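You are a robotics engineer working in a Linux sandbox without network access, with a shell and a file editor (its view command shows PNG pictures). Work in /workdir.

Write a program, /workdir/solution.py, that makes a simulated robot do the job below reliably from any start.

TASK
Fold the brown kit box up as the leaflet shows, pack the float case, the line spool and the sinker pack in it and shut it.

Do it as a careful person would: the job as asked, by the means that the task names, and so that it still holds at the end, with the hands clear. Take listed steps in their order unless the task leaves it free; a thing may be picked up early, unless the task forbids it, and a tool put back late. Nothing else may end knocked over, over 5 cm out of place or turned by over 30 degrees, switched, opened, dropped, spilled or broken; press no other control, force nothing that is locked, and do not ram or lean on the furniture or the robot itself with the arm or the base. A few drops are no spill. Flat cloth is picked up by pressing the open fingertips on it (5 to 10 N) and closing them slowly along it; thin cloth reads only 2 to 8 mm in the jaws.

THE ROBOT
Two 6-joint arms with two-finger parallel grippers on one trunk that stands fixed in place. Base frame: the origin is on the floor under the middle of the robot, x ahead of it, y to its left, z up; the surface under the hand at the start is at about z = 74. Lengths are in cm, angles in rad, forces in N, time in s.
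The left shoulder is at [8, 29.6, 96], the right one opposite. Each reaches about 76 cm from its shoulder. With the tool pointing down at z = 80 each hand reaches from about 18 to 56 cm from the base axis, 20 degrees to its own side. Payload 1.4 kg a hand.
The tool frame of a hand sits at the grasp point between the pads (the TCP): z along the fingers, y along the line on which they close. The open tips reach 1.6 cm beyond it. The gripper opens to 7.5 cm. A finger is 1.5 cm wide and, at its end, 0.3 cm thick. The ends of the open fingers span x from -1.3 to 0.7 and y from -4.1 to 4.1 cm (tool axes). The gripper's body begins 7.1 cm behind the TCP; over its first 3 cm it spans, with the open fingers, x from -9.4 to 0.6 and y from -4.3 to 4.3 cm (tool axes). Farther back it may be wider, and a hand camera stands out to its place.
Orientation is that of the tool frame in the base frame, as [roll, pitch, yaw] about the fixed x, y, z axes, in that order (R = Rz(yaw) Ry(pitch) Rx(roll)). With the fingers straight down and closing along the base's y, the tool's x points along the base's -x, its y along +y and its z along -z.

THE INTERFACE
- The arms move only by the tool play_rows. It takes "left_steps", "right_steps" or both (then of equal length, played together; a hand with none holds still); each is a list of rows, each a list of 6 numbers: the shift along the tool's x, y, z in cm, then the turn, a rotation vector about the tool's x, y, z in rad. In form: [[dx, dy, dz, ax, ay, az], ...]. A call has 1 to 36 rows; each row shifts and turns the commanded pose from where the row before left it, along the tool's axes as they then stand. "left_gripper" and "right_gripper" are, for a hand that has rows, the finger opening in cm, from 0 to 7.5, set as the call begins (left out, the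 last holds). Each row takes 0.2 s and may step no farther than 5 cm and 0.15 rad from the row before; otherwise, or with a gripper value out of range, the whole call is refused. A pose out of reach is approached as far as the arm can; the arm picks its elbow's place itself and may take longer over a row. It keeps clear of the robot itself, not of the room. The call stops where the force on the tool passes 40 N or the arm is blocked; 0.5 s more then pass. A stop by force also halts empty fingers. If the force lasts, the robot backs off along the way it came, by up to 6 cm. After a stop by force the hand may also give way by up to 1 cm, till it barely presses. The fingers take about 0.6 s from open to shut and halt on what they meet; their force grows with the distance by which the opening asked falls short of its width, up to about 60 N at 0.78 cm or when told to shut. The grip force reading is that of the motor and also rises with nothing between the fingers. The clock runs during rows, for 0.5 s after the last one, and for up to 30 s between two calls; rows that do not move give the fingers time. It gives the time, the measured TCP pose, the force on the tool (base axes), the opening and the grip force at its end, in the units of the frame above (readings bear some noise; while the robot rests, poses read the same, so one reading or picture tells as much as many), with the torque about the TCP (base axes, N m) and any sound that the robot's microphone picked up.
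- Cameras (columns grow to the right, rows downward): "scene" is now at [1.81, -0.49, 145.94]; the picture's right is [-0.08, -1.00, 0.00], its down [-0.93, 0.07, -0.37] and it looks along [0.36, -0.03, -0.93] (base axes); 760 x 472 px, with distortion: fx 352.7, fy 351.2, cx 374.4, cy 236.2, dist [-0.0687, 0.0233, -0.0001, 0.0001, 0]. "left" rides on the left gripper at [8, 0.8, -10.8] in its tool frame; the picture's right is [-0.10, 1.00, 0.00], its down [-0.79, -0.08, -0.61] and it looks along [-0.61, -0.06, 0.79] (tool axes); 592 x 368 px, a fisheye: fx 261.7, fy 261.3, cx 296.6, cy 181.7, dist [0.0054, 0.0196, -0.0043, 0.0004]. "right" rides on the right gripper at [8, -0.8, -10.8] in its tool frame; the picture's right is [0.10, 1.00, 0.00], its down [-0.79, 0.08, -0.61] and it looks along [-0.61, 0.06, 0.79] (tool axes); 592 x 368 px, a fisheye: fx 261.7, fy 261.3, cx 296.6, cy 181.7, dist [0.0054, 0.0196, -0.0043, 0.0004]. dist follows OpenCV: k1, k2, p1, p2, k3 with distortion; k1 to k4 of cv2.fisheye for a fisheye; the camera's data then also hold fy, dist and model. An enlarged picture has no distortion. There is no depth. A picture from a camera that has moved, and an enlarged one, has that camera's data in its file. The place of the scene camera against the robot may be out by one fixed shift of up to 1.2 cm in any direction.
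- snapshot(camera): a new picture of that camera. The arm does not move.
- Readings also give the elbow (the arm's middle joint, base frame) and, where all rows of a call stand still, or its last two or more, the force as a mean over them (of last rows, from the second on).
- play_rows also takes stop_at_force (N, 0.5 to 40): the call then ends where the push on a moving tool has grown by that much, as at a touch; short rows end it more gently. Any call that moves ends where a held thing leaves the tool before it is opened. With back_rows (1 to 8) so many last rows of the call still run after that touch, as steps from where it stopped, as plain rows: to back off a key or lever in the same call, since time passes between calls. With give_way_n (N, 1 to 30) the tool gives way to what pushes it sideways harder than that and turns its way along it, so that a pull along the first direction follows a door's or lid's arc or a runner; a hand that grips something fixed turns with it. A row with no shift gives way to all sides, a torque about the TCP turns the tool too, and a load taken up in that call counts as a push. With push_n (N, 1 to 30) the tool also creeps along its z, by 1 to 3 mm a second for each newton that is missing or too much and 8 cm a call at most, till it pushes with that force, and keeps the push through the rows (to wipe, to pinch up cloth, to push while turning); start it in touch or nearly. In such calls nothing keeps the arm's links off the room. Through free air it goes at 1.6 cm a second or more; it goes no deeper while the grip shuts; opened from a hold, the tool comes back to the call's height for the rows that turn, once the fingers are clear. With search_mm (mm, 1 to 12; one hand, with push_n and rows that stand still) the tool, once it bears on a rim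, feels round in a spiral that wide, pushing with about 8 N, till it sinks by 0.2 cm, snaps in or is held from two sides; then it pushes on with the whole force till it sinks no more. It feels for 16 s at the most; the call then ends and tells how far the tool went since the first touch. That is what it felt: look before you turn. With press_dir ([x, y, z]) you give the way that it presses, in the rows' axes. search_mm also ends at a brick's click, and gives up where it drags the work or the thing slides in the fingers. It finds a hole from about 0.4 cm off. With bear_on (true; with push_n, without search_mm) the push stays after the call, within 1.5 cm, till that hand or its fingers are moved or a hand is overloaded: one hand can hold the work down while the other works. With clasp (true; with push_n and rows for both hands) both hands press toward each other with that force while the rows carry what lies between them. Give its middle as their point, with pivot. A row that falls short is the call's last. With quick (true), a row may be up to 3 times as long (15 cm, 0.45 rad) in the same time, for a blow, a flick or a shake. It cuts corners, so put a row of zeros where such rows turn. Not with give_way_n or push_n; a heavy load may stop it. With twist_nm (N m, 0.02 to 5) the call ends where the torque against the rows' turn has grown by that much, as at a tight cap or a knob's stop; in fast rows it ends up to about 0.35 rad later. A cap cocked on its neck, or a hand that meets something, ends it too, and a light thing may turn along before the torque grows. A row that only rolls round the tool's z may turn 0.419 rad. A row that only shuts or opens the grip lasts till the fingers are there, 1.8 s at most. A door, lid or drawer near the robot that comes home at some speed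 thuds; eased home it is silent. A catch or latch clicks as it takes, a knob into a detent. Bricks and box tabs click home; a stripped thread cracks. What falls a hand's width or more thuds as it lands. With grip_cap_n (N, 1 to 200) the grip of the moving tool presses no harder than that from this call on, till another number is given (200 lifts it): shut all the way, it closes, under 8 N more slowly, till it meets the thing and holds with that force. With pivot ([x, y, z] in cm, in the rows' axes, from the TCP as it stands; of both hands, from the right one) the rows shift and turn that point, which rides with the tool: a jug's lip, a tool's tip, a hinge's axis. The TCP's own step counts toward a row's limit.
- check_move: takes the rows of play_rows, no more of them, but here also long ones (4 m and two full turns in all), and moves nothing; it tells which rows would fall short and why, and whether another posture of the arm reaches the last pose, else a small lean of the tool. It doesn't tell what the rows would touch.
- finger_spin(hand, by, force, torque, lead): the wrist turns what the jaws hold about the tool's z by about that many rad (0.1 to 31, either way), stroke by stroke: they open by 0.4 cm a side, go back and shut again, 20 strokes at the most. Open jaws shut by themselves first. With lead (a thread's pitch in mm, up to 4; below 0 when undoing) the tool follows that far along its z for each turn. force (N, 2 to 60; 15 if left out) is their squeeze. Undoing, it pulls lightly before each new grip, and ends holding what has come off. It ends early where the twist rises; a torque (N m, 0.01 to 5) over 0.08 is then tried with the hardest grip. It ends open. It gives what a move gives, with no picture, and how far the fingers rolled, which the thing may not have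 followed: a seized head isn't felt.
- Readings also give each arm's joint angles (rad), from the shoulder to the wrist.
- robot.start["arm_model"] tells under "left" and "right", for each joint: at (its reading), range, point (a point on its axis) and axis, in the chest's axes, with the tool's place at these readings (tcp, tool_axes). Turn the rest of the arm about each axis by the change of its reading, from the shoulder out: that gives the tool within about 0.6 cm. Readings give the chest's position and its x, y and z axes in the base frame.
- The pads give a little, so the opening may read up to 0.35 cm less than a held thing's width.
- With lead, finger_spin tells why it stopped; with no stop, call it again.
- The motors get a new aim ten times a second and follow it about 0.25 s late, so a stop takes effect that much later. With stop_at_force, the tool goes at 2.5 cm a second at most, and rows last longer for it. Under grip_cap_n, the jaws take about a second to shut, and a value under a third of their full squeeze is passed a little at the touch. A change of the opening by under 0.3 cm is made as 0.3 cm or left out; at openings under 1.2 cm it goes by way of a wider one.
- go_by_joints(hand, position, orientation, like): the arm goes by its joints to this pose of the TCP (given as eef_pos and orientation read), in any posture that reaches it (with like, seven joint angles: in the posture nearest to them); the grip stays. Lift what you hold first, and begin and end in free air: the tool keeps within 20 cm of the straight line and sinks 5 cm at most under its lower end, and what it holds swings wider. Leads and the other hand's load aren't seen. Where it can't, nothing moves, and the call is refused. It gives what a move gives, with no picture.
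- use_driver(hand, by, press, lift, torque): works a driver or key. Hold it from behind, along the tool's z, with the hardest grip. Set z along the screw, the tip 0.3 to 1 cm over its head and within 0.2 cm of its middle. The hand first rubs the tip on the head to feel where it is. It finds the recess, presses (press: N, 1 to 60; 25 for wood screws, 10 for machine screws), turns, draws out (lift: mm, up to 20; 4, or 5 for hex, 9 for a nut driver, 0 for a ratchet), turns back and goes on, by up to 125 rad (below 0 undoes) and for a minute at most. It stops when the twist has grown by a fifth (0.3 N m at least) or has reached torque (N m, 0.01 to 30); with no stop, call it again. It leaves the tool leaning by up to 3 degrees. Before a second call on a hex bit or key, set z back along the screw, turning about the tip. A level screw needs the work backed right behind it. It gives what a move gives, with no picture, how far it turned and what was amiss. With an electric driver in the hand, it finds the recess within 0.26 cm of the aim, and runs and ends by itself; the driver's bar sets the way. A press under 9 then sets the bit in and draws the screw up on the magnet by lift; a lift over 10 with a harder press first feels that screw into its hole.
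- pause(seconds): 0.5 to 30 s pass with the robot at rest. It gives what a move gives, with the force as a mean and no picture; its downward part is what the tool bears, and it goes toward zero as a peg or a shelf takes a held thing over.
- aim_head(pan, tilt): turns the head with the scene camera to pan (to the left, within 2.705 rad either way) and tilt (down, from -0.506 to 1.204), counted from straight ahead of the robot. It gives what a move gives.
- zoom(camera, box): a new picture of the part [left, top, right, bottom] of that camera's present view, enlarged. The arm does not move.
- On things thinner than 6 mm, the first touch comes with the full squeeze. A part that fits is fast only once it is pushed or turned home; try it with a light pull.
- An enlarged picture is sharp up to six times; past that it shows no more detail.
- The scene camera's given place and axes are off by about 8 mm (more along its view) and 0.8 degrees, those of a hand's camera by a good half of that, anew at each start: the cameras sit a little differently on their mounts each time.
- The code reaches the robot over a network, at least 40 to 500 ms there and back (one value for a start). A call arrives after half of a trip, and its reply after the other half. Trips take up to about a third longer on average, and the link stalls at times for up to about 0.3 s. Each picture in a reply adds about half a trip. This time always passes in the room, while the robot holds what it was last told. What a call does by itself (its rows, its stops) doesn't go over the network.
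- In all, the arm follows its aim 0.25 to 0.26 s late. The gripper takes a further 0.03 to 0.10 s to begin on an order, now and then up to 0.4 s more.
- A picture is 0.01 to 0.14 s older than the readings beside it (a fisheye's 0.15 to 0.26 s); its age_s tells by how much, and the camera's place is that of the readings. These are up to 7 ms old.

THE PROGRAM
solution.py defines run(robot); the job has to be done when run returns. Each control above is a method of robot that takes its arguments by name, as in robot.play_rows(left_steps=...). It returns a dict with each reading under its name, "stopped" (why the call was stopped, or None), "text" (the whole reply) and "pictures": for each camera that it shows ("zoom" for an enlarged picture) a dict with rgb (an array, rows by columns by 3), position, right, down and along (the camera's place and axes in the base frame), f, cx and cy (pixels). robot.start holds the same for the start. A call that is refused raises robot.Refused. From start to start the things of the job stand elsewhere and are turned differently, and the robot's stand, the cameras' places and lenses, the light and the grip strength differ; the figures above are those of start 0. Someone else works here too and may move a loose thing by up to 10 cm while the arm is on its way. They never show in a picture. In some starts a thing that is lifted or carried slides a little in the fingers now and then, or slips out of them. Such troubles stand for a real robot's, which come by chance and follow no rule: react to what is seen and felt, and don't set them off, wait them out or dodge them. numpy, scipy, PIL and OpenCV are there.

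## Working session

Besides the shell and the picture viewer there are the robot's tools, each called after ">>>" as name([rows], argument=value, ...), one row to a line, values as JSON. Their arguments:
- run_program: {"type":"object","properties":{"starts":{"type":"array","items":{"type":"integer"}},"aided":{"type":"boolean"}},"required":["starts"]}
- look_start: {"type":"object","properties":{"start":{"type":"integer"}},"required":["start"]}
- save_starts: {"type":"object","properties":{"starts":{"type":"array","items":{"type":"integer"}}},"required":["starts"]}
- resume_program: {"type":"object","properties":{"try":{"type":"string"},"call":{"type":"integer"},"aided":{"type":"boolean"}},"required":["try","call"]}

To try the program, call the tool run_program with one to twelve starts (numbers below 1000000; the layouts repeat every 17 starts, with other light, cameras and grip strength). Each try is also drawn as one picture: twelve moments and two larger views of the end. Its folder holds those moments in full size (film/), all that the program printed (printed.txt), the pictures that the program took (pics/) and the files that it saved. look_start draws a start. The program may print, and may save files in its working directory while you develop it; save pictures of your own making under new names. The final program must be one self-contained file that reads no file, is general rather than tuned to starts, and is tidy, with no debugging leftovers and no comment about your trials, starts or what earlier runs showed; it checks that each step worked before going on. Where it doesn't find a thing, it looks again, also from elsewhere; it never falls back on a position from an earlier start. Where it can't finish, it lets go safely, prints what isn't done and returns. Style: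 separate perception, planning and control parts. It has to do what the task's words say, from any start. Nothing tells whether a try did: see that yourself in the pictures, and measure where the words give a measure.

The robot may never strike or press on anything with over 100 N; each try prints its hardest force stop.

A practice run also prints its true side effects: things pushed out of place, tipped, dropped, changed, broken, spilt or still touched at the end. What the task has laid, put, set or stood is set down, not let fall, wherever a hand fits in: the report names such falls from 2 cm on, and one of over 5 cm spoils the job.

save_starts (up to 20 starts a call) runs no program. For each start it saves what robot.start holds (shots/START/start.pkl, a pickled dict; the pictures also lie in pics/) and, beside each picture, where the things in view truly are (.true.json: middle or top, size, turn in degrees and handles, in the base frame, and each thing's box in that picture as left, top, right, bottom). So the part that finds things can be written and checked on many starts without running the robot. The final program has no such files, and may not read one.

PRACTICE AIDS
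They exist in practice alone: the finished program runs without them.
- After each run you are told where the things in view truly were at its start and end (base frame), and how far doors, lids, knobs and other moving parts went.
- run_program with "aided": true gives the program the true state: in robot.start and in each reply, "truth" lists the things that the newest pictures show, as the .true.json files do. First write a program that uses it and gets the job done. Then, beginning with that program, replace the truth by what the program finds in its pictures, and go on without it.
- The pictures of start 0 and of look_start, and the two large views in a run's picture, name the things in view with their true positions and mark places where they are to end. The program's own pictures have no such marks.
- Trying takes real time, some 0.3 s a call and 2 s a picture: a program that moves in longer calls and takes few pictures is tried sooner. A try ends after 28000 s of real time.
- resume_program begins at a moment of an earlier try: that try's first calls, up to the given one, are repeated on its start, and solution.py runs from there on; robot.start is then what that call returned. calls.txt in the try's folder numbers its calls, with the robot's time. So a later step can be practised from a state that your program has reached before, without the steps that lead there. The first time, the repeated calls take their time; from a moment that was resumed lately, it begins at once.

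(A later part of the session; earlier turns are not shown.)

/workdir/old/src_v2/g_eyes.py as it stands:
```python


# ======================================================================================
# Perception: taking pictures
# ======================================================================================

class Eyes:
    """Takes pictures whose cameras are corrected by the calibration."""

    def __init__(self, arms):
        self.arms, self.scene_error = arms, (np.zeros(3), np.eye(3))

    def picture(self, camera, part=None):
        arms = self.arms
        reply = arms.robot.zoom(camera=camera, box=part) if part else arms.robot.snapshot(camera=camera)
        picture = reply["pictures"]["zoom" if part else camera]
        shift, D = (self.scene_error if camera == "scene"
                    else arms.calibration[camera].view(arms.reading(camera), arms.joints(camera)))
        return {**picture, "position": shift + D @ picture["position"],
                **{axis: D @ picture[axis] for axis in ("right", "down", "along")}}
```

```bash
cd /workdir && cat src/j_steps.py src/k_run.py
```

```text
# ======================================================================================
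# Control: the steps of the job
# ======================================================================================

class Job(Seeing):

    def recover(self):
        self.let_go()
        if self.box is not NO_BOX:
            self.look_anew()
            self.watch_items()

    # ---- handles

    def raise_lid(self):
        """Hold the base down and lift the lid by the flap's cut edge, till it stays clear of the table."""
        place, drag = plan_slide(self.room, self.box)
        if drag:
            self.slide(drag, place)
        press, lift = plan_lid_lift(self.room, self.box)
        arms, hand = self.arms, lift.fork.hand
        self.hold_down(press)
        self.approach(hand, lambda box: lift.pose(box, 0, 1, 4), lift.OPENING)
        box = self.box

        def lifting(angle, along, across, beyond=0.0):
            force = lift.bent(box, angle).place("lid")[1] @ vec(0, -along, across)
            return arms.pushing(hand, lift.pose(box, angle, beyond), force, lift.on_tool)

        arms.follow(hand, [lift.pose(box, 0, 1, height) for height in (4, 2.5, 1.2, 0.5)] + [lifting(0, 0, -3, 1)] * 2)
        arms.go(hand, lifting(0, 9, -3), rows=6)
        arms.go(hand, lifting(0, 8, 0), rows=2)
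        arms.follow(hand, [lifting(angle, 7, min(1.5, angle / 7)) for angle in (0.5, 1, 2, 3, *np.linspace(5, lift.TOP, 20))])
        arms.follow(hand, [lifting(angle, 3.5, 0) for angle in np.linspace(lift.TOP, lift.LET_GO + 2, 8)]
                    + [lift.pose(box, lift.LET_GO, 1.5), lift.pose(box, lift.LET_GO, 1.5, 4)])
        self.box = box.folded({"lid": 13})
        self.let_up()
        self.look(hand)
        if self.box.angles["back"] + self.box.angles["lid"] < LEAST_LIFT:
            raise Trouble("the lid has not come up")

    def hold_flap(self):
        """The flap is the box's handle till the ears are in."""
        hand = lid_hand(self.box)
        if hand not in self.grips:
            if self.box.angles["back"] + self.box.angles["lid"] < LEAST_LIFT:
                self.raise_lid()
            self.take(*plan_handle(self.room, self.box))
        return self.grips[hand]

    def hold_front(self):
        """The double front wall is the box's handle from then on."""
        hand = other(lid_hand(self.box))
        if hand not in self.grips:
            self.take(plan_front_handle(self.room, self.box), 0)
        return self.grips[hand]

    # ---- folding

    def fold_side_wall(self, side):
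        handle, panel = self.hold_flap(), SIDE[side]
        place, grip, steep, up, down = plan_side_wall(self.room, self.box.folded(CARRIED), handle, side)
        self.bring(place)
        self.bring(place.rolled(side, up))
        self.take(grip, steep)
        self.crease(place.rolled(side, (up + down) / 2).folded({panel: 85}), place.rolled(side, down).folded({panel: OVERFOLD}))
        self.release(grip.hand)
        self.bring(place.folded({panel: 83}))
        self.check_fold(panel, 70)

    def roll_in(self, grip, steep):
        """Fold an ear or a wing by rolling the hand that pinches it."""
        self.take(grip, steep)
        box, over = self.box, overfold(grip.panel)
        self.crease(box.folded({grip.panel: 0.6 * over - 2}), box.folded({grip.panel: over}))

    def fold_front_ear(self, ear):
        place, grip, steep = plan_rolling_in(self.room, self.box.folded(LOWERED), self.hold_flap(), ear)
        self.bring(place)
        self.roll_in(grip, steep)
        self.release(grip.hand)

    def set_down(self):
        handle = self.hold_flap()
        place = plan_rest_place(self.room, self.box.folded(LOWERED), handle)
        self.bring(place)
        self.carry(place.folded({"lid": 8, "flap": 32}))
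        self.release(handle.hand)
        self.box = self.box.folded({"lid": 12, "flap": 20})
        self.look(handle.hand)

    def fold_back_ear(self, ear):
        """The hand keeps hold of the ear."""
        hand = lid_hand(self.box)
        if hand in self.grips:
            self.release(hand)
        press, ways = plan_back_ears(self.room, self.box, self.press)
        if not self.press:
            self.hold_down(press)
        self.roll_in(*ways[ear])

    def raise_front(self):
        """One hand tips the box by a back ear, so that the other gets hold of the front's free edge and folds it up."""
        hand = lid_hand(self.box)
        if hand not in self.grips:
            self.take(*plan_ear_handle(self.room, self.box))
        if self.press:
            self.let_up()
        press, grip, _ = plan_front(self.room, self.box)
        flat = self.box
        self.travel(grip.hand, backed(grip.steep(flat.pitched(PITCH), 20), 6), grip.opening(20))
        self.carry(flat.pitched(PITCH))
        self.take(grip, 20)
        self.carry(flat.folded(FRONT_HELD))
        self.release(hand)
        self.hold_down(press)
        self.crease(self.box.folded(FRONT_LET_GO), self.box.folded(FRONT_UP))
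        self.release(grip.hand)
        self.box = self.box.folded({"front": 51, "top": 2, "inner": 2})
        self.check_fold("front", 35)

    def roll_over(self):
        """Roll the wall top and the inner wall over the ears, and end with the jaws astride the double wall."""
        press, _, fork = plan_front(self.room, self.box, self.press)
        arms, hand, way = self.arms, fork.hand, RollOver(fork)
        if not self.press:
            self.hold_down(press)
        self.approach(hand, lambda box: way.pose(box, 0, 3), way.OPENING)
        box = self.box

        def pushing(share):
            normal = way.bent(box, share).place("inner")[1][:, 2]
            force = np.interp(share, (0, 0.3, 0.9, 1.2, 2), (0, 2, 4, 8, 11))
            return arms.pushing(hand, way.pose(box, share), force * normal, way.on_tool)

        self.box = box.folded({"front": 53, "top": 53, "inner": 41})
        arms.follow(hand, [way.pose(box, 0, off) for off in (3, 2, 1)] + [pushing(share) for share in np.linspace(0, 2, 24)])
        for tilt, height, opening in ((30, 3.6, 4.2), (20, 3.0, 3.8), (10, 2.6, 3.4), (0, 2.3, 3.0)):
            arms.go(hand, arms.pushing(hand, way.astride(box, tilt, height, opening), box.way(0, 2, -7)), rows=3, grip=opening)
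        self.seat_tabs(way)
        self.box = box.folded(FRONT_DONE)
        handle = Grip(hand, "front", 0, -fork.lean, -fork.facing, 3.0)
        arms.hold_still(hand, 1, grip=2.4, grip_cap_n=200)
        arms.go(hand, handle.pose(self.box), rows=3)
        arms.hold_still(hand, 1, grip=0)
        self.grips[hand] = handle
        self.let_up()

    def seat_tabs(self, way):
        """Work the inner wall up to the front wall by squeezing them low down, and push it down till its tabs click."""
        arms, hand, clicks = self.arms, way.fork.hand, self.arms.clicks
        for attempt in range(8):
            arms.go(hand, way.astride(self.box, 0, max(1.3, 2.3 - attempt / 2), 1.0), rows=3, grip=2.2, grip_cap_n=200)
            arms.hold_still(hand, 1, grip=0)
            if arms.opening(hand) < 1.1:
                arms.hold_still(hand, 1, grip=0, grip_cap_n=10)
                here = arms.pose(hand)
                for force in (10, 15, 20):
                    if arms.clicks < clicks + 2:
                        arms.go(hand, arms.pushing(hand, shifted(here, -force / 50 * UP), -force * UP), rows=2)
                arms.go(hand, arms.pose(hand), rows=2)
            if arms.clicks >= clicks + 2:
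                return
        raise Trouble("the tabs have not clicked")

    def fold_by_flap(self, over, let_go, rest, pull=0):
        place, grip, steep = plan_flap_grip(self.room, self.box, self.hold_front(), (over, let_go))
        self.bring(place)
        self.take(grip, steep)
        self.crease(self.box.folded(let_go), self.box.folded(over), pull)
        self.release(grip.hand)
        self.box = self.box.folded(rest)
        self.look(grip.hand, back=12, lid=12)

    def raise_back_wall(self):
        self.fold_by_flap(BACK_UP, BACK_LET_GO, BACK_REST, pull=9)
        if self.box.angles["back"] < 12:
            raise Trouble("the back wall has not come up")

    def fold_wing(self, wing):
        place, grip, steep = plan_rolling_in(self.room, self.box, self.hold_front(), wing)
        self.bring(place)
        self.roll_in(grip, steep)
        self.release(grip.hand)
        self.check_fold(wing, 80)

    def fold_flap(self):
        lid = {name: self.box.angles[name] for name in ("back", "lid")}
        self.fold_by_flap(FLAP_OVER, {**lid, "flap": 72}, {**lid, "flap": 66})
        self.check_fold("flap", 45)

    def leave_box(self):
        handle = self.hold_front()
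        self.bring(plan_last_place(self.room, self.box, handle))
        self.release(handle.hand, 3.0)
        self.look(handle.hand)

    # ---- packing

    def move_item(self, name, lay):
        """Pick an item up and set it down at its goal, which `lay(box, turned)` gives."""
        arms, room = self.arms, self.room
        for _ in range(4):
            item = room.items[name]
            pick, turned = plan_item(room, self.box, item, lay)
            hand = pick.hand
            self.park(other(hand))
            self.travel(hand, pick.pose(item, 7), 7.5)
            if not self.look_at_item(name, hand):
                self.park(hand)
                self.locate(name)
            elif np.linalg.norm(room.items[name].centre - item.centre) < 2 and cosd(room.items[name].yaw - item.yaw) > 0.95:
                break
        else:
            raise Trouble(f"the {name} does not stay in its place")
        item = room.items[name]
        arms.follow(hand, [pick.pose(item, height) for height in (7, 5, 3, 1.5, 0.6, 0, 0)])
        arms.hold_still(hand, 1, grip=0, grip_cap_n=25)
        self.check_item(hand, item)
        self.cargo, room.loads[hand] = (pick, item), pick.load(room.items.pop(name))
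        arms.follow(hand, [pick.pose(item, height) for height in (0.5, 1.5, 3, 4)])
        self.check_item(hand, item)
        high = 7 if self.inside(lay(self.box, turned)) else 4
        self.approach(hand, lambda box: pick.pose(lay(box, turned), high), None)
        self.check_item(hand, item)
        self.lay_item(pick, lay(self.box, turned), high)

    def clear_space(self):
        """Set aside the items that lie where the box is to be folded."""
        for name, spot in plan_clearing(self.room, self.box).items():
            self.move_item(name, lambda box, turned: Item(name, *spot, turned))

    def pack(self, name):
        room = self.room
        self.locate(name)
        if not self.inside(room.items[name]):
            self.move_item(name, functools.partial(in_box, name, plan_slot(room, self.box, name, self.packed)))
            if not any(self.look_at_item(name, hand) for hand in HANDS):
                self.locate(name)
        if not self.inside(room.items[name]):
            raise Trouble(f"the {name} is not in the box")
        self.packed[name] = self.box.local(room.items.pop(name).centre)[:2]

    # ---- shutting

    def shut(self):
        way = plan_shutting(self.room, self.box)
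        self.approach(way.pusher.hand, lambda box: way.raising(way.pusher, box, way.overhang(box)), 0)
        self.approach(way.tucker.hand, lambda box: way.backing(way.tucker, box, 2.5), 0)
        self.sweep_lid(way)
        self.tuck_flap(way)
        self.press_lid(way)

    def pushing_lid(self, way, lid, backing=0.0):
        """The pusher's aim with the lid at this angle, while it backs the box with a force."""
        force = 2.6 * self.box.folded({"back": 90, "lid": lid}).place("lid")[1][:, 2] + self.box.way(0, -backing, 0)
        return self.arms.pushing(way.pusher.hand, way.pushing(way.pusher, self.box, lid), force, way.on_pusher)

    def sweep_lid(self, way):
        """Push the back wall up against the other hand, spread the jaws onto the lid, and turn it down till the wings are in."""
        arms, box, pusher, tucker = self.arms, self.box, way.pusher, way.tucker

        def backing(force):
            return arms.pushing(tucker.hand, way.backing(tucker, box), box.way(0, force, 0), way.on_tucker)

        def raising(off, opening, force):
            return arms.pushing(pusher.hand, way.raising(pusher, box, off, opening), box.way(0, -force, 0), pusher.on_tool(opening / 2))

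        arms.go(tucker.hand, backing(0), rows=4)
        arms.go(pusher.hand, raising(6, 0, 0), step=1.5)
        shares = np.r_[np.linspace(0, 1, 13), 1]
        arms.play({pusher.hand: [raising(6 - 6 * share, 0, 7 * share) for share in shares], tucker.hand: [backing(7 * share) for share in shares]})
        if box.local(arms.tip(pusher.hand))[1] - box.local(arms.tip(tucker.hand))[1] > 17.8:
            raise Trouble("the back wall does not come up")
        for opening in (2.5, 5, 7.5):
            arms.go(pusher.hand, raising(0, opening, 7), grip=opening)
        arms.follow(pusher.hand, [self.pushing_lid(way, lid, 5.5) for lid in np.linspace(way.SPREAD, way.RAISED, 18)])
        arms.play({pusher.hand: [self.pushing_lid(way, way.RAISED, force) for force in (4, 2, 0, 0)],
                   tucker.hand: [backing(force) for force in (5, 3, 1, 0)]})
        self.box = box.folded({"back": 90, "lid": way.RAISED + 2})
        self.look(tucker.hand, back=1)
        if self.box.angles["lid"] < way.RAISED - 10:
            raise Trouble("the wings have not gone in")

    def tuck_flap(self, way):
        """Push the flap in past the front wall, and lower the lid till the flap is caught behind that wall."""
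        arms, box, pusher, tucker = self.arms, self.box, way.pusher, way.tucker
        bent, tucked = box.folded({"flap": way.TUCKED["flap"]}), box.folded(way.TUCKED)

        def tucking(state, force):
            return arms.pushing(tucker.hand, way.tucking(tucker, state), force * state.place("flap")[1][:, 2], way.on_tucker)

        arms.follow(tucker.hand, [way.backing(tucker, box, 2.5), way.tucking(tucker, box, 2), way.tucking(tucker, box, 0.5)])
        shares = np.linspace(0, 1, 9)[1:]
        arms.play({pusher.hand: [self.pushing_lid(way, way.RAISED, 3.5 * share) for share in shares],
                   tucker.hand: [tucking(box.toward(bent, share), 3.5 * share) for share in shares]})
        arms.play({pusher.hand: [self.pushing_lid(way, way.RAISED + (80 - way.RAISED) * share, 3.5) for share in shares],
                   tucker.hand: [tucking(bent.toward(tucked, share), 3.5) for share in shares]})
        arms.go(pusher.hand, self.pushing_lid(way, 85, 3.5), rows=3)
        arms.play({pusher.hand: [self.pushing_lid(way, 85, force) for force in (3, 2, 1, 0)],
                   tucker.hand: [tucking(tucked, force) for force in (2, 1, 0)] + [shifted(way.tucking(tucker, tucked, 2), UP)]})
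        self.box = box.folded({"lid": 86, "flap": 90})

    def press_lid(self, way):
        arms, box, tucker = self.arms, self.box, way.tucker
        arms.follow(tucker.hand, [shifted(arms.aim[tucker.hand], 4 * UP), way.pressing(tucker, box, 4)])
        self.look(tucker.hand, back=1, flap=15)
        if self.box.angles["lid"] < 78:
            raise Trouble("the flap has not gone in")
        arms.go(tucker.hand, way.pressing(tucker, box, 0), rows=5)
        arms.go(tucker.hand, arms.pushing(tucker.hand, way.pressing(tucker, box, 0), -7 * UP), rows=4)
        self.withdraw(way.pusher.hand, box.way(0, 3, 6))
        arms.wait(8)
        arms.follow(tucker.hand, [way.pressing(tucker, box, height) for height in (0, 1, 3, 6)])
        arms.wait(3)
        self.box = box.folded({"lid": 90})
        self.look(tucker.hand, back=3)
        if self.box.angles["back"] + self.box.angles["lid"] < 175:
            raise Trouble("the lid does not stay shut")

    def steps(self):
        """(what, how) pairs, in their order."""
        def each(words, method, *things):
            return [(words.format(thing), functools.partial(method, thing)) for thing in things]

        return [("find the things", self.survey),
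                ("make room for folding", self.clear_space),
                *each("fold side wall {:+}", self.fold_side_wall, 1, -1),
                *each("fold {}", self.fold_front_ear, "front ear+", "front ear-"),
                ("set the box down", self.set_down),
                *each("fold {}", self.fold_back_ear, "back ear+", "back ear-"),
                ("fold the front wall", self.raise_front),
                ("lock the inner wall", self.roll_over),
                ("fold the back wall", self.raise_back_wall),
                *each("fold {}", self.fold_wing, "wing+", "wing-"),
                ("fold the flap", self.fold_flap),
                ("put the box ready for packing", self.leave_box),
                *each("pack the {}", self.pack, *Item.SIZES),
                ("shut the lid", self.shut)]


def attempt(job, step, tries=4):
    """Do a step; after a failure let go of the box, find the things again and try it a little differently."""
    for failures in range(tries):
        job.room.whim = 0.5 * failures
        try:
            if failures:
                job.recover()
            return step()
        except (Trouble, job.arms.robot.Refused) as trouble:
            print(f"trouble: {trouble}")
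    raise Trouble("it failed too often")


def run(robot):
    job = Job(robot)
    steps = job.steps()
    try:
        while steps:
            attempt(job, steps[0][1])
            del steps[0]
    except Trouble:
        print("not done:", "; ".join(what for what, _ in steps))
    finally:
        job.let_go()
```

```bash
cd /workdir && cat src/f_arm.py src/g_eyes.py src/h_job.py src/i_seeing.py
```

```text
# ======================================================================================
# Control: the arms
# ======================================================================================

class Stopped(Trouble):
    """A move ended early or fell short."""


class Arms:
    """Turns true tool poses into rows, and readings into true tool poses."""

    LAG = np.radians([0.12, 0.38, 0.18, 0.26, 0.25, 0.2])      # by which friction holds each joint back

    def __init__(self, robot):
        self.robot, self.reply = robot, robot.start
        self.models = {hand: Kinematics(robot.start, hand) for hand in HANDS}
        self.kinematics, self.calibration = dict(self.models), {hand: Calibration(self.models[hand]) for hand in HANDS}
        self.aim, self.sent, self.heading, self.laden, self.clicks = {}, {}, {}, {}, 0
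        for hand in HANDS:
            self.restart(hand)

    def restart(self, hand):
        self.aim[hand], self.sent[hand], self.heading[hand] = self.pose(hand), self.reading(hand), np.zeros(6)

    def realign(self, hand):
        """In free air the tool stands where it is commanded to; take a mismatch as an error in what was sent."""
        (p, R), (q, Q) = self.pose(hand), self.aim[hand]
        if np.linalg.norm(p - q) > 0.3 or np.linalg.norm(rotvec(R @ Q.T)) > 0.02:
            self.sent[hand] = self.sent[hand][0] + p - q, R @ Q.T @ self.sent[hand][1]

    def recalibrate(self, calibration):
        self.calibration = calibration
        for hand in HANDS:
            self.aim[hand], self.kinematics[hand] = self.pose(hand), calibration[hand].arm

    def reading(self, hand):
        return (np.array(self.reply[hand + "_eef_pos"], float),
                Rotation.from_euler("xyz", self.reply[hand + "_orientation"]).as_matrix())

    def joints(self, hand):
        return np.array(self.reply[hand + "_joint angles"])[Kinematics.JOINTS]

    def pose(self, hand):
        return self.calibration[hand].true(self.reading(hand), self.joints(hand))

    def tip(self, hand, on_tool=(0.0, 0.0, 1.6)):
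        p, R = self.pose(hand)
        return p + R @ on_tool

    def force(self, hand):
        return np.array(self.reply[hand + "_ft_force"], float)

    def opening(self, hand):
        return self.reply[hand + "_gripper_width"]

    def squeeze(self, hand):
        return self.reply[hand + "_finger_force"]

    def rows(self, hand, poses):
        kinematics, rows = self.kinematics[hand], []
        last = kinematics.solve(self.aim[hand])[0]
        for pose in poses:
            q = kinematics.solve(pose)[0]
            self.heading[hand] = np.clip(self.heading[hand] + (q - last) / 0.004, -1, 1)
            p, R = self.sent[hand]
            goal = self.calibration[hand].read(pose, q, self.LAG * self.heading[hand])
            shift, spin = R.T @ (goal[0] - p), rotvec(R.T @ goal[1])
            shift, spin = (v * min(1.0, most / (np.linalg.norm(v) + 1e-9)) for v, most in ((shift, 4.95), (spin, 0.149)))
            rows.append([*map(float, shift), *map(float, spin)])
            self.aim[hand], self.sent[hand], last = pose, (p + R @ shift, R @ rot(spin)), q
        return rows

    def play(self, paths, grips=None, **options):
        """Take each hand through its poses, the hands in step; raises Stopped where an arm did not follow."""
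        last, dense = {hand: self.aim[hand] for hand in paths}, {hand: [] for hand in paths}
        for poses in zip(*paths.values()):
            n = max(len(straight(last[hand], pose, 4.5, 0.125)) for hand, pose in zip(paths, poses))
            for hand, pose in zip(paths, poses):
                dense[hand] += straight(last[hand], pose, 4.5, 0.125, n)
                last[hand] = pose
        options.update({hand + "_gripper": float(np.clip(width, 0, 7.5)) for hand, width in (grips or {}).items()})
        while dense[hand]:
            steps = {hand + "_steps": self.rows(hand, poses[:36]) for hand, poses in dense.items()}
            self.reply = self.robot.play_rows(**steps, **options)
            stopped, short = self.reply["stopped"], [hand for hand in paths for key in self.reply if key.startswith(hand + " hand out of reach")]
            self.clicks += self.reply["text"].count("click")
            resting = {hand: [self.aim[hand]] * 2 for hand in HANDS if hand not in paths}
            for hand in HANDS if stopped else short:
                self.restart(hand)
            brushed = re.search(r"row (\d+) \((\w+) hand\): the held thing left", stopped or "")
            if brushed and brushed[2] not in self.laden:
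                if resting:
                    self.play(resting)
                return self.play({hand: poses[int(brushed[1]) - 1:] for hand, poses in dense.items()}, **options)
            if stopped or short:
                raise Stopped(stopped or f"{short[0]} hand out of reach")
            dense = {hand: poses[36:] for hand, poses in dense.items()}

    def follow(self, hand, poses, grip=None, **options):
        self.play({hand: poses}, None if grip is None else {hand: grip}, **options)

    def go(self, hand, pose, rows=1, step=3.0, **options):
        self.follow(hand, straight(self.aim[hand], pose, step, rows=rows), **options)

    def hold_still(self, hand, rows=2, **options):
        self.follow(hand, [self.aim[hand]] * rows, **options)

    def wait(self, seconds):
        self.reply = self.robot.pause(seconds=seconds)

    def pushing(self, hand, pose, force, on_tool=(0.0, 0.0, 1.6)):
        return self.kinematics[hand].pushing(pose, force, pose[0] + pose[1] @ on_tool)


class Eyes:
    """Takes pictures, and corrects their cameras by the calibration."""

    def __init__(self, arms):
        self.arms, self.scene_error, self.casts, self.wide = arms, (np.zeros(3), np.eye(3)), {}, None

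    def corrected(self, camera, picture):
        arms, view = self.arms, View(picture, self.casts.get(camera))
        self.casts[camera] = view.cast
        return view.moved(*(self.scene_error if camera == "scene"
                            else arms.calibration[camera].view(arms.reading(camera), arms.joints(camera))))

    def view(self, camera):
        view = self.corrected(camera, self.arms.robot.snapshot(camera=camera)["pictures"][camera])
        if camera == "scene":
            self.wide = view
        return view

    def close_view(self, points, margin):
        """The scene camera's view of some points and a margin round them, enlarged."""
        pixels = self.wide.pixels(np.vstack([points + margin * vec(x, y, 0) for x in (-1, 1) for y in (-1, 1)]))
        size = np.array(self.wide.hue.shape[::-1])
        low = np.clip(pixels.min(0), 0, size - 100)
        part = [int(value) for value in (*low, *np.clip(pixels.max(0), low + 100, size))]
        return self.corrected("scene", self.arms.robot.zoom(camera="scene", box=part)["pictures"]["zoom"])

    def correct_scene(self, view, true):
        """Take it that the scene camera, which was believed to be at `view`, is at `true`."""
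        R = true.axes @ np.linalg.inv(view.axes)
        self.scene_error = true.eye + R @ (self.scene_error[0] - view.eye), R @ self.scene_error[1]


# ======================================================================================
# Control: handling the box
# ======================================================================================

class Handling:
    """The box as it is believed to stand, the hands' holds on it, and the moves that all steps share."""

    def __init__(self, robot):
        self.arms = Arms(robot)
        self.eyes = Eyes(self.arms)
        self.room = Room(self.arms.kinematics, Table(np.ones(MAP.shape, bool)))
        self.box, self.press, self.cargo, self.grips, self.packed = NO_BOX, None, None, self.arms.laden, {}

    # ---- free moves

    def beside(self, hand):
        """The stance of the other arm."""
        return self.room.stance(other(hand), self.arms.pose(other(hand)), self.arms.opening(other(hand)))

    def travel(self, hand, pose, opening=None):
        arms = self.arms
        path = route(self.room, self.box, hand, arms.aim[hand], pose, arms.opening(hand) if opening is None else opening, self.beside(hand))
        arms.follow(hand, path + [pose], opening, **({} if opening is None else {"grip_cap_n": 200}))
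        arms.realign(hand)

    def park(self, hand):
        if np.linalg.norm(self.arms.aim[hand][0] - PARKED[hand][0]) > 3:
            self.travel(hand, PARKED[hand])

    def withdraw(self, hand, by):
        """Shift a hand, as far as it reaches."""
        poses = straight(self.arms.aim[hand], shifted(self.arms.aim[hand], by), 1.5)
        poses = list(itertools.takewhile(lambda pose: self.room.within_reach(hand, pose), poses))
        if poses:
            self.arms.follow(hand, poses)

    def make_way(self, hand, moments):
        """Move a free hand aside if it is in the way at one of these (box, the other arm's stance) moments."""
        def in_the_way(pose):
            stance = self.room.stance(hand, pose, self.arms.opening(hand))
            stance.room *= 2
            return max(self.room.strain(box, stance, beside) for box, beside in moments) > 0.3

        if in_the_way(self.arms.aim[hand]):
            aside = vec(0, 1 if hand == "left" else -1, 0)
            poses = (shifted(self.arms.aim[hand], far * unit(way)) for far in (6, 12) for way in (UP, UP + aside, aside))
            self.travel(hand, next(itertools.filterfalse(in_the_way, poses), PARKED[hand]))

    def approach(self, hand, pose_at, opening, **doubts):
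        """Go to a pose that depends on the box's place and look from there, till the box is where it was expected."""
        for _ in range(3):
            pose = pose_at(self.box)
            if other(hand) not in self.grips and not self.press:
                self.make_way(other(hand), [(self.box, self.room.stance(hand, pose, opening or 0))])
            self.travel(hand, pose, opening)
            self.look(hand, **doubts)
            if np.linalg.norm(pose_at(self.box)[0] - pose[0]) < 3:
                return
        raise Trouble("the box does not stay in its place")

    # ---- pinching

    def take(self, grip, steep):
        """Pinch a panel, coming `steep` degrees steeper than it stands; the panel turns up into the jaws."""
        arms, hand = self.arms, grip.hand
        self.approach(hand, lambda box: backed(grip.steep(box, steep), 4), grip.opening(steep))
        arms.follow(hand, [backed(grip.steep(self.box, steep), back) for back in (4, 2.6, 1.3, 0, 0)])
        self.box = self.box.folded({grip.panel: self.box.angles[grip.panel] + steep})
        arms.go(hand, grip.pose(self.box), rows=4, grip=0, grip_cap_n=200)
        arms.hold_still(hand, 1, grip=0)
        self.grips[hand] = grip
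        self.check_grips()

    def check_grips(self):
        for hand, grip in list(self.grips.items()):
            if not 0.1 < self.arms.opening(hand) < 1.2:
                del self.grips[hand]
                raise Trouble(f"the {hand} hand does not hold the {grip.panel}")

    def release(self, hand, opening=4.0):
        self.arms.hold_still(hand, 1, grip=opening)
        self.grips.pop(hand, None)
        self.withdraw(hand, -4.5 * self.arms.aim[hand][1][:, 2])

    def carry(self, *states, pulls=(0, 0), step=2.5, angle=0.09):
        """Take the box through the given states, with all hands that grip it.

        The hands pull the lid taut between them, with a force that runs through the values of `pulls`."""
        boxes = []
        for goal in states:
            last = (boxes or [self.box])[-1]
            between = [last.toward(goal, share) for share in (0, 0.5, 1)]
            n = max(sum(len(straight(grip.pose(a), grip.pose(b), step, angle)) for a, b in zip(between, between[1:]))
                    for grip in self.grips.values())
            boxes += [last.toward(goal, i / n) for i in range(1, n + 1)]
        paths, shares = {}, np.linspace(0, 1, len(boxes) + 1)[1:]
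        for hand, grip in self.grips.items():
            q, Q = grip.pose(self.box)
            p, R = (q, Q) if pulls[0] else self.arms.aim[hand]
            tensions = np.interp(shares, np.linspace(0, 1, len(pulls)), pulls) * (1 if grip.panel == "flap" else -1)
            paths[hand] = []
            for box, share, tension in zip(boxes, shares, tensions):
                t, T = grip.pose(box)
                pose = t + (p - q) * (1 - share), rot(rotvec(R @ Q.T) * (1 - share)) @ T
                paths[hand].append(self.arms.kinematics[hand].pushing(pose, box.place("lid")[1][:, 1] * tension, box.on_panel("lid", 0, 28.55)))
        try:
            self.arms.play(paths)
        finally:
            self.box = min([self.box] + boxes, key=lambda box: sum(apart(grip.pose(box), self.arms.pose(hand)) for hand, grip in self.grips.items()))
        self.box = boxes[-1]
        self.check_grips()

    def bring(self, place):
        """Carry the box to a place with the one hand that grips it, the other hand making way."""
        (holder, grip), = self.grips.items()
        states = [self.box.toward(place, share) for share in (0.25, 0.5, 0.75, 1)]
        self.make_way(other(holder), [(state, self.room.holding(grip, state)) for state in states])
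        self.carry(place)

    def crease(self, rest, over, pull=0):
        """Fold by way of `rest` to `over`, let the crease set, and come back."""
        self.carry(rest, over, pulls=(0, pull, pull, pull))
        self.arms.wait(7)
        self.carry(rest, pulls=(pull, 0))

    # ---- pinning

    def hold_down(self, press):
        """Pin the box to the table."""
        arms, hand, high = self.arms, press.hand, 3 if self.box.angles["side+"] < 20 else 7
        self.approach(hand, lambda box: press.pose(box, high), 0)
        arms.follow(hand, [press.pose(self.box, height) for height in (high, 3, 1.8, 0.9, 0.5)])
        self.press = press
        arms.go(hand, arms.pushing(hand, press.pose(self.box), -22 * UP, press.on_tool), rows=4)

    def slide(self, drag, place):
        """Slide the flat blank to a place, under two pressing fingertips."""
        arms, hand = self.arms, drag.fork.hand

        def pressing(box, along):
            return arms.pushing(hand, drag.pose(box), along - 8 * UP, drag.fork.on_tool(0))

        self.approach(hand, lambda box: drag.pose(box, 4), 7.5)
        arms.follow(hand, [drag.pose(self.box, height) for height in (4, 2.5, 1.3, 0.6)] + [pressing(self.box, 0)] * 3)
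        way = unit(drag.pose(place)[0] - drag.pose(self.box)[0])
        arms.follow(hand, [pressing(self.box.toward(place, share), 3 * way) for share in np.linspace(0, 1, 20)] + [pressing(place, 0)] * 2)
        self.box = place
        arms.follow(hand, [shifted(arms.pose(hand), height * UP) for height in (0.6, 2.5, 5)])
        self.look(hand)

    def let_up(self):
        hand, self.press = self.press.hand, None
        pose = self.arms.pose(hand)
        self.arms.follow(hand, [shifted(pose, 0.6 * UP)])
        self.withdraw(hand, (4.5 if self.box.angles["side+"] < 20 else 7.5) * UP)

    # ---- carrying items

    def check_item(self, hand, item):
        if abs(self.arms.opening(hand) - item.size[1]) > 0.8:
            self.cargo, self.room.loads[hand] = None, NO_LOAD
            raise Trouble(f"the {hand} hand does not hold the {item.name}")

    def lay_item(self, pick, goal, high):
        arms, hand = self.arms, pick.hand
        arms.follow(hand, [pick.pose(goal, height) for height in (*np.arange(high, 2, -1.5), 1.3, 0.5, 0, -0.3, -0.3)])
        self.check_item(hand, goal)
        if arms.pose(hand)[0][2] > pick.pose(goal)[0][2] + 2.3:
            arms.go(hand, pick.pose(goal, high))
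            raise Trouble(f"the {goal.name} does not go down")
        arms.hold_still(hand, 2, grip=goal.size[1] + 0.8)
        self.cargo, self.room.loads[hand], self.room.items[goal.name] = None, NO_LOAD, goal
        arms.follow(hand, [pick.pose(goal, height) for height in (0.5, 1.5, 3, 5, 7.5)])

    # ---- letting go

    def put_back(self):
        if self.cargo:
            pick, item = self.cargo
            self.check_item(pick.hand, item)
            self.travel(pick.hand, pick.pose(item, 4))
            self.lay_item(pick, item, 4)

    def let_go(self):
        """Set down what is held, and take both hands away."""
        for move in (self.put_back, self.lower, self.open_hands, *(functools.partial(self.park, hand) for hand in HANDS)):
            with contextlib.suppress(Trouble):
                move()

    def lower(self):
        for hand, grip in list(self.grips.items()):
            if not 0.1 < self.arms.opening(hand) < 1.2 or len(self.grips) > 1 and hand == list(self.grips)[-1]:
                self.release(hand)
                self.box = self.box.folded({grip.panel: 0.55 * self.box.angles[grip.panel]})
        if self.grips and self.box.R[2, 2] < cosd(4):
            self.bring(self.box.levelled())

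    def open_hands(self):
        if self.press:
            self.let_up()
        for hand in HANDS:
            if np.linalg.norm(self.arms.aim[hand][0] - PARKED[hand][0]) > 3:
                self.release(hand, max(3.0, self.arms.opening(hand)))
        self.box = self.box.levelled()


# ======================================================================================
# Control: keeping track of the things
# ======================================================================================

class Seeing(Handling):
    """Looks, and corrects what is believed of the arms, the box and the items."""

    FLAT = [0.01] * len(CREASES)
    DOUBTS = {"back": 6, "lid": 8, "flap": 10, "side": 3, "front": 4, "top": 3, "inner": 3, "wing": 3, "front ear": 1, "back ear": 1}
    MISFIT = 14         # cm2 on which a picture may differ from the box
    LIKENESS = 0.45     # how well a picture has to fit an item

    # ---- at the start

    def survey(self):
        for hand in HANDS:
            self.park(hand)
        for pan in (0.0, 0.15, -0.15):
            self.arms.reply = self.arms.robot.aim_head(pan=pan, tilt=1.03)
            if self.find_blank() and self.calibrate():
                self.room.table = Table(find_top(self.eyes.view("scene"), self.box.solids()))
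                return self.watch_items()
        raise Trouble("the flat blank is not found")

    def find_blank(self):
        view = self.eyes.view("scene")
        top = MAP.cover([MAP.points[find_top(view)]], view.eye)
        box = Evidence(view, top).place(Box.on_table(*MAP.points[top].mean(0)[:2], 0), range(-180, 180, 6), 40)
        box, _, count = fit_box([(view, 1.5, 1)], box, [3, 3, 0.01, 0.01, 0.01, 5] + self.FLAT, reach=2.5)
        if count > 120:
            self.box, self.room.table = box.levelled(), Table(find_top(view, box.solids()))
            self.watch_items()
        return count > 120

    def calibrate(self):
        """Look at the flat blank from many sides, to learn the errors of the arms and the cameras."""
        arms, eyes, sightings, free = self.arms, self.eyes, [], [4, 4, 4, 6, 6, 6] + self.FLAT
        arms.recalibrate({hand: Calibration(arms.models[hand]) for hand in HANDS})
        before = fit_box([(eyes.close_view(np.vstack(self.box.solids()), 8), 0.01, 0.01)], self.box, free)[0]
        for hand in HANDS:
            for pose in plan_views(self.room, self.box, hand):
                self.travel(hand, pose, 7.5)
                view = eyes.view(hand)
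                guess = Evidence(view, MAP.depth(~MAP.cover(self.box.solids(), view.eye)) < 7).place(self.box, range(-9, 10, 3), 7)
                seen, _, count = fit_box([(view, 0.01, 0.01)], guess, free)
                if count > 60:
                    sightings.append((hand, arms.reading(hand), arms.joints(hand), seen))
            self.park(hand)
        view = eyes.close_view(np.vstack(self.box.solids()), 8)
        after, _, count = fit_box([(view, 0.01, 0.01)], before, free)
        if count < 120 or np.linalg.norm(after.origin - before.origin) > 0.7:
            return False
        calibration, self.box, misfits = calibrate(arms.models, sightings, self.box)
        arms.recalibrate(calibration)
        eyes.correct_scene(view, fit_box([(view, 1.5, 1)], self.box, [0.001] * 6 + self.FLAT)[1][0])
        return all(sum(sighting[0] == hand and misfit < 5 for sighting, misfit in zip(sightings, misfits)) >= 4 for hand in HANDS)

    # ---- the box

    def look(self, hand=None, **doubts):
        """Fit the box to new pictures, among which that of `hand` counts most; `doubts` are those of creases, in degrees."""
        box, eyes = self.box if self.grips else self.box.levelled(), self.eyes
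        locked = ("front", "top", "inner", "side") if box.angles["inner"] > 95 else ()
        doubts = {name: 0.5 if name.rstrip("+-") in locked else doubts.get(name, self.DOUBTS[name.rstrip("+-")]) for name in CREASES}
        doubt = [*((1.5, 1.5, 1, 5, 5, 4) if self.grips else (1.5, 1.5, 0.03, 0.2, 0.2, 4)), *doubts.values()]
        views = [(eyes.close_view(np.vstack(box.solids()), 13), 0.1, 0.1)]
        views += [(eyes.view(camera), *((0.06, 0.15) if camera == hand else (0.25, 0.6)))
                  for camera in HANDS if not (self.press and self.press.hand == camera)]
        holds = [(grip, self.arms.pose(holder)) for holder, grip in self.grips.items()]
        self.box = follow_box(views, self.room.table.top, box, doubt, holds, self.MISFIT)
        for grip, pose in holds:
            grip.settle(self.box, pose)

    def look_anew(self):
        """Find the box again when little is known of how it stands."""
        self.look(**{name: 10 if "ear" in name else 25 for name in CREASES})

    def check_fold(self, panel, least):
        self.look(**{panel: 15})
        if self.box.angles[panel] < least:
            raise Trouble(f"the {panel} has sprung back")

    # ---- the items

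    def inside(self, item):
        return max(abs(self.box.local(item.centre)[:2])) < 8

    def note_item(self, view, score, item):
        """Refine a likely find, and keep it if the item is really there."""
        if score > self.LIKENESS - 0.15:
            score, item = find_item(view(item), self.room.table, item.name, item.centre, 1.5, item.yaw + np.arange(-12, 13, 3), density=7)
        if score > self.LIKENESS:
            self.room.items[item.name] = item
        return score > self.LIKENESS

    def watch_items(self):
        """See where the items lie that are still on the table and not hidden."""
        view, table = self.eyes.view("scene"), self.room.table
        for name in Item.SIZES:
            if name not in self.packed:
                item = self.room.items.get(name)
                if not item or not self.note_item(lambda _: view, *find_item(view, table, name, item.centre, 2, [item.yaw])):
                    self.note_item(lambda found: self.eyes.close_view(found.centre, 13), *search_item(view, table, name))

    def look_at_item(self, name, hand):
        """Look for an item round its known place with a hand's camera; tells whether it was seen."""
        item, view = self.room.items[name], self.eyes.view(hand)
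        return self.note_item(lambda _: view, *find_item(view, self.room.table, name, item.centre, 12, item.yaw + np.arange(0, 360, 15)))

    def locate(self, name):
        """Find an item anew: with the scene camera, and failing that with the hands' cameras from several places."""
        self.room.items.pop(name, None)
        self.watch_items()
        for ahead, hand in itertools.product((0, 14, 22), HANDS):
            if name in self.room.items:
                return
            self.travel(hand, shifted(PARKED[hand], vec(ahead, -np.sign(PARKED[hand][0][1]) * ahead, 0)))
            view = self.eyes.view(hand)
            self.note_item(lambda _: view, *search_item(view, self.room.table, name))
            self.park(hand)
            self.watch_items()
        if name not in self.room.items:
            raise Trouble(f"the {name} is not found")
```

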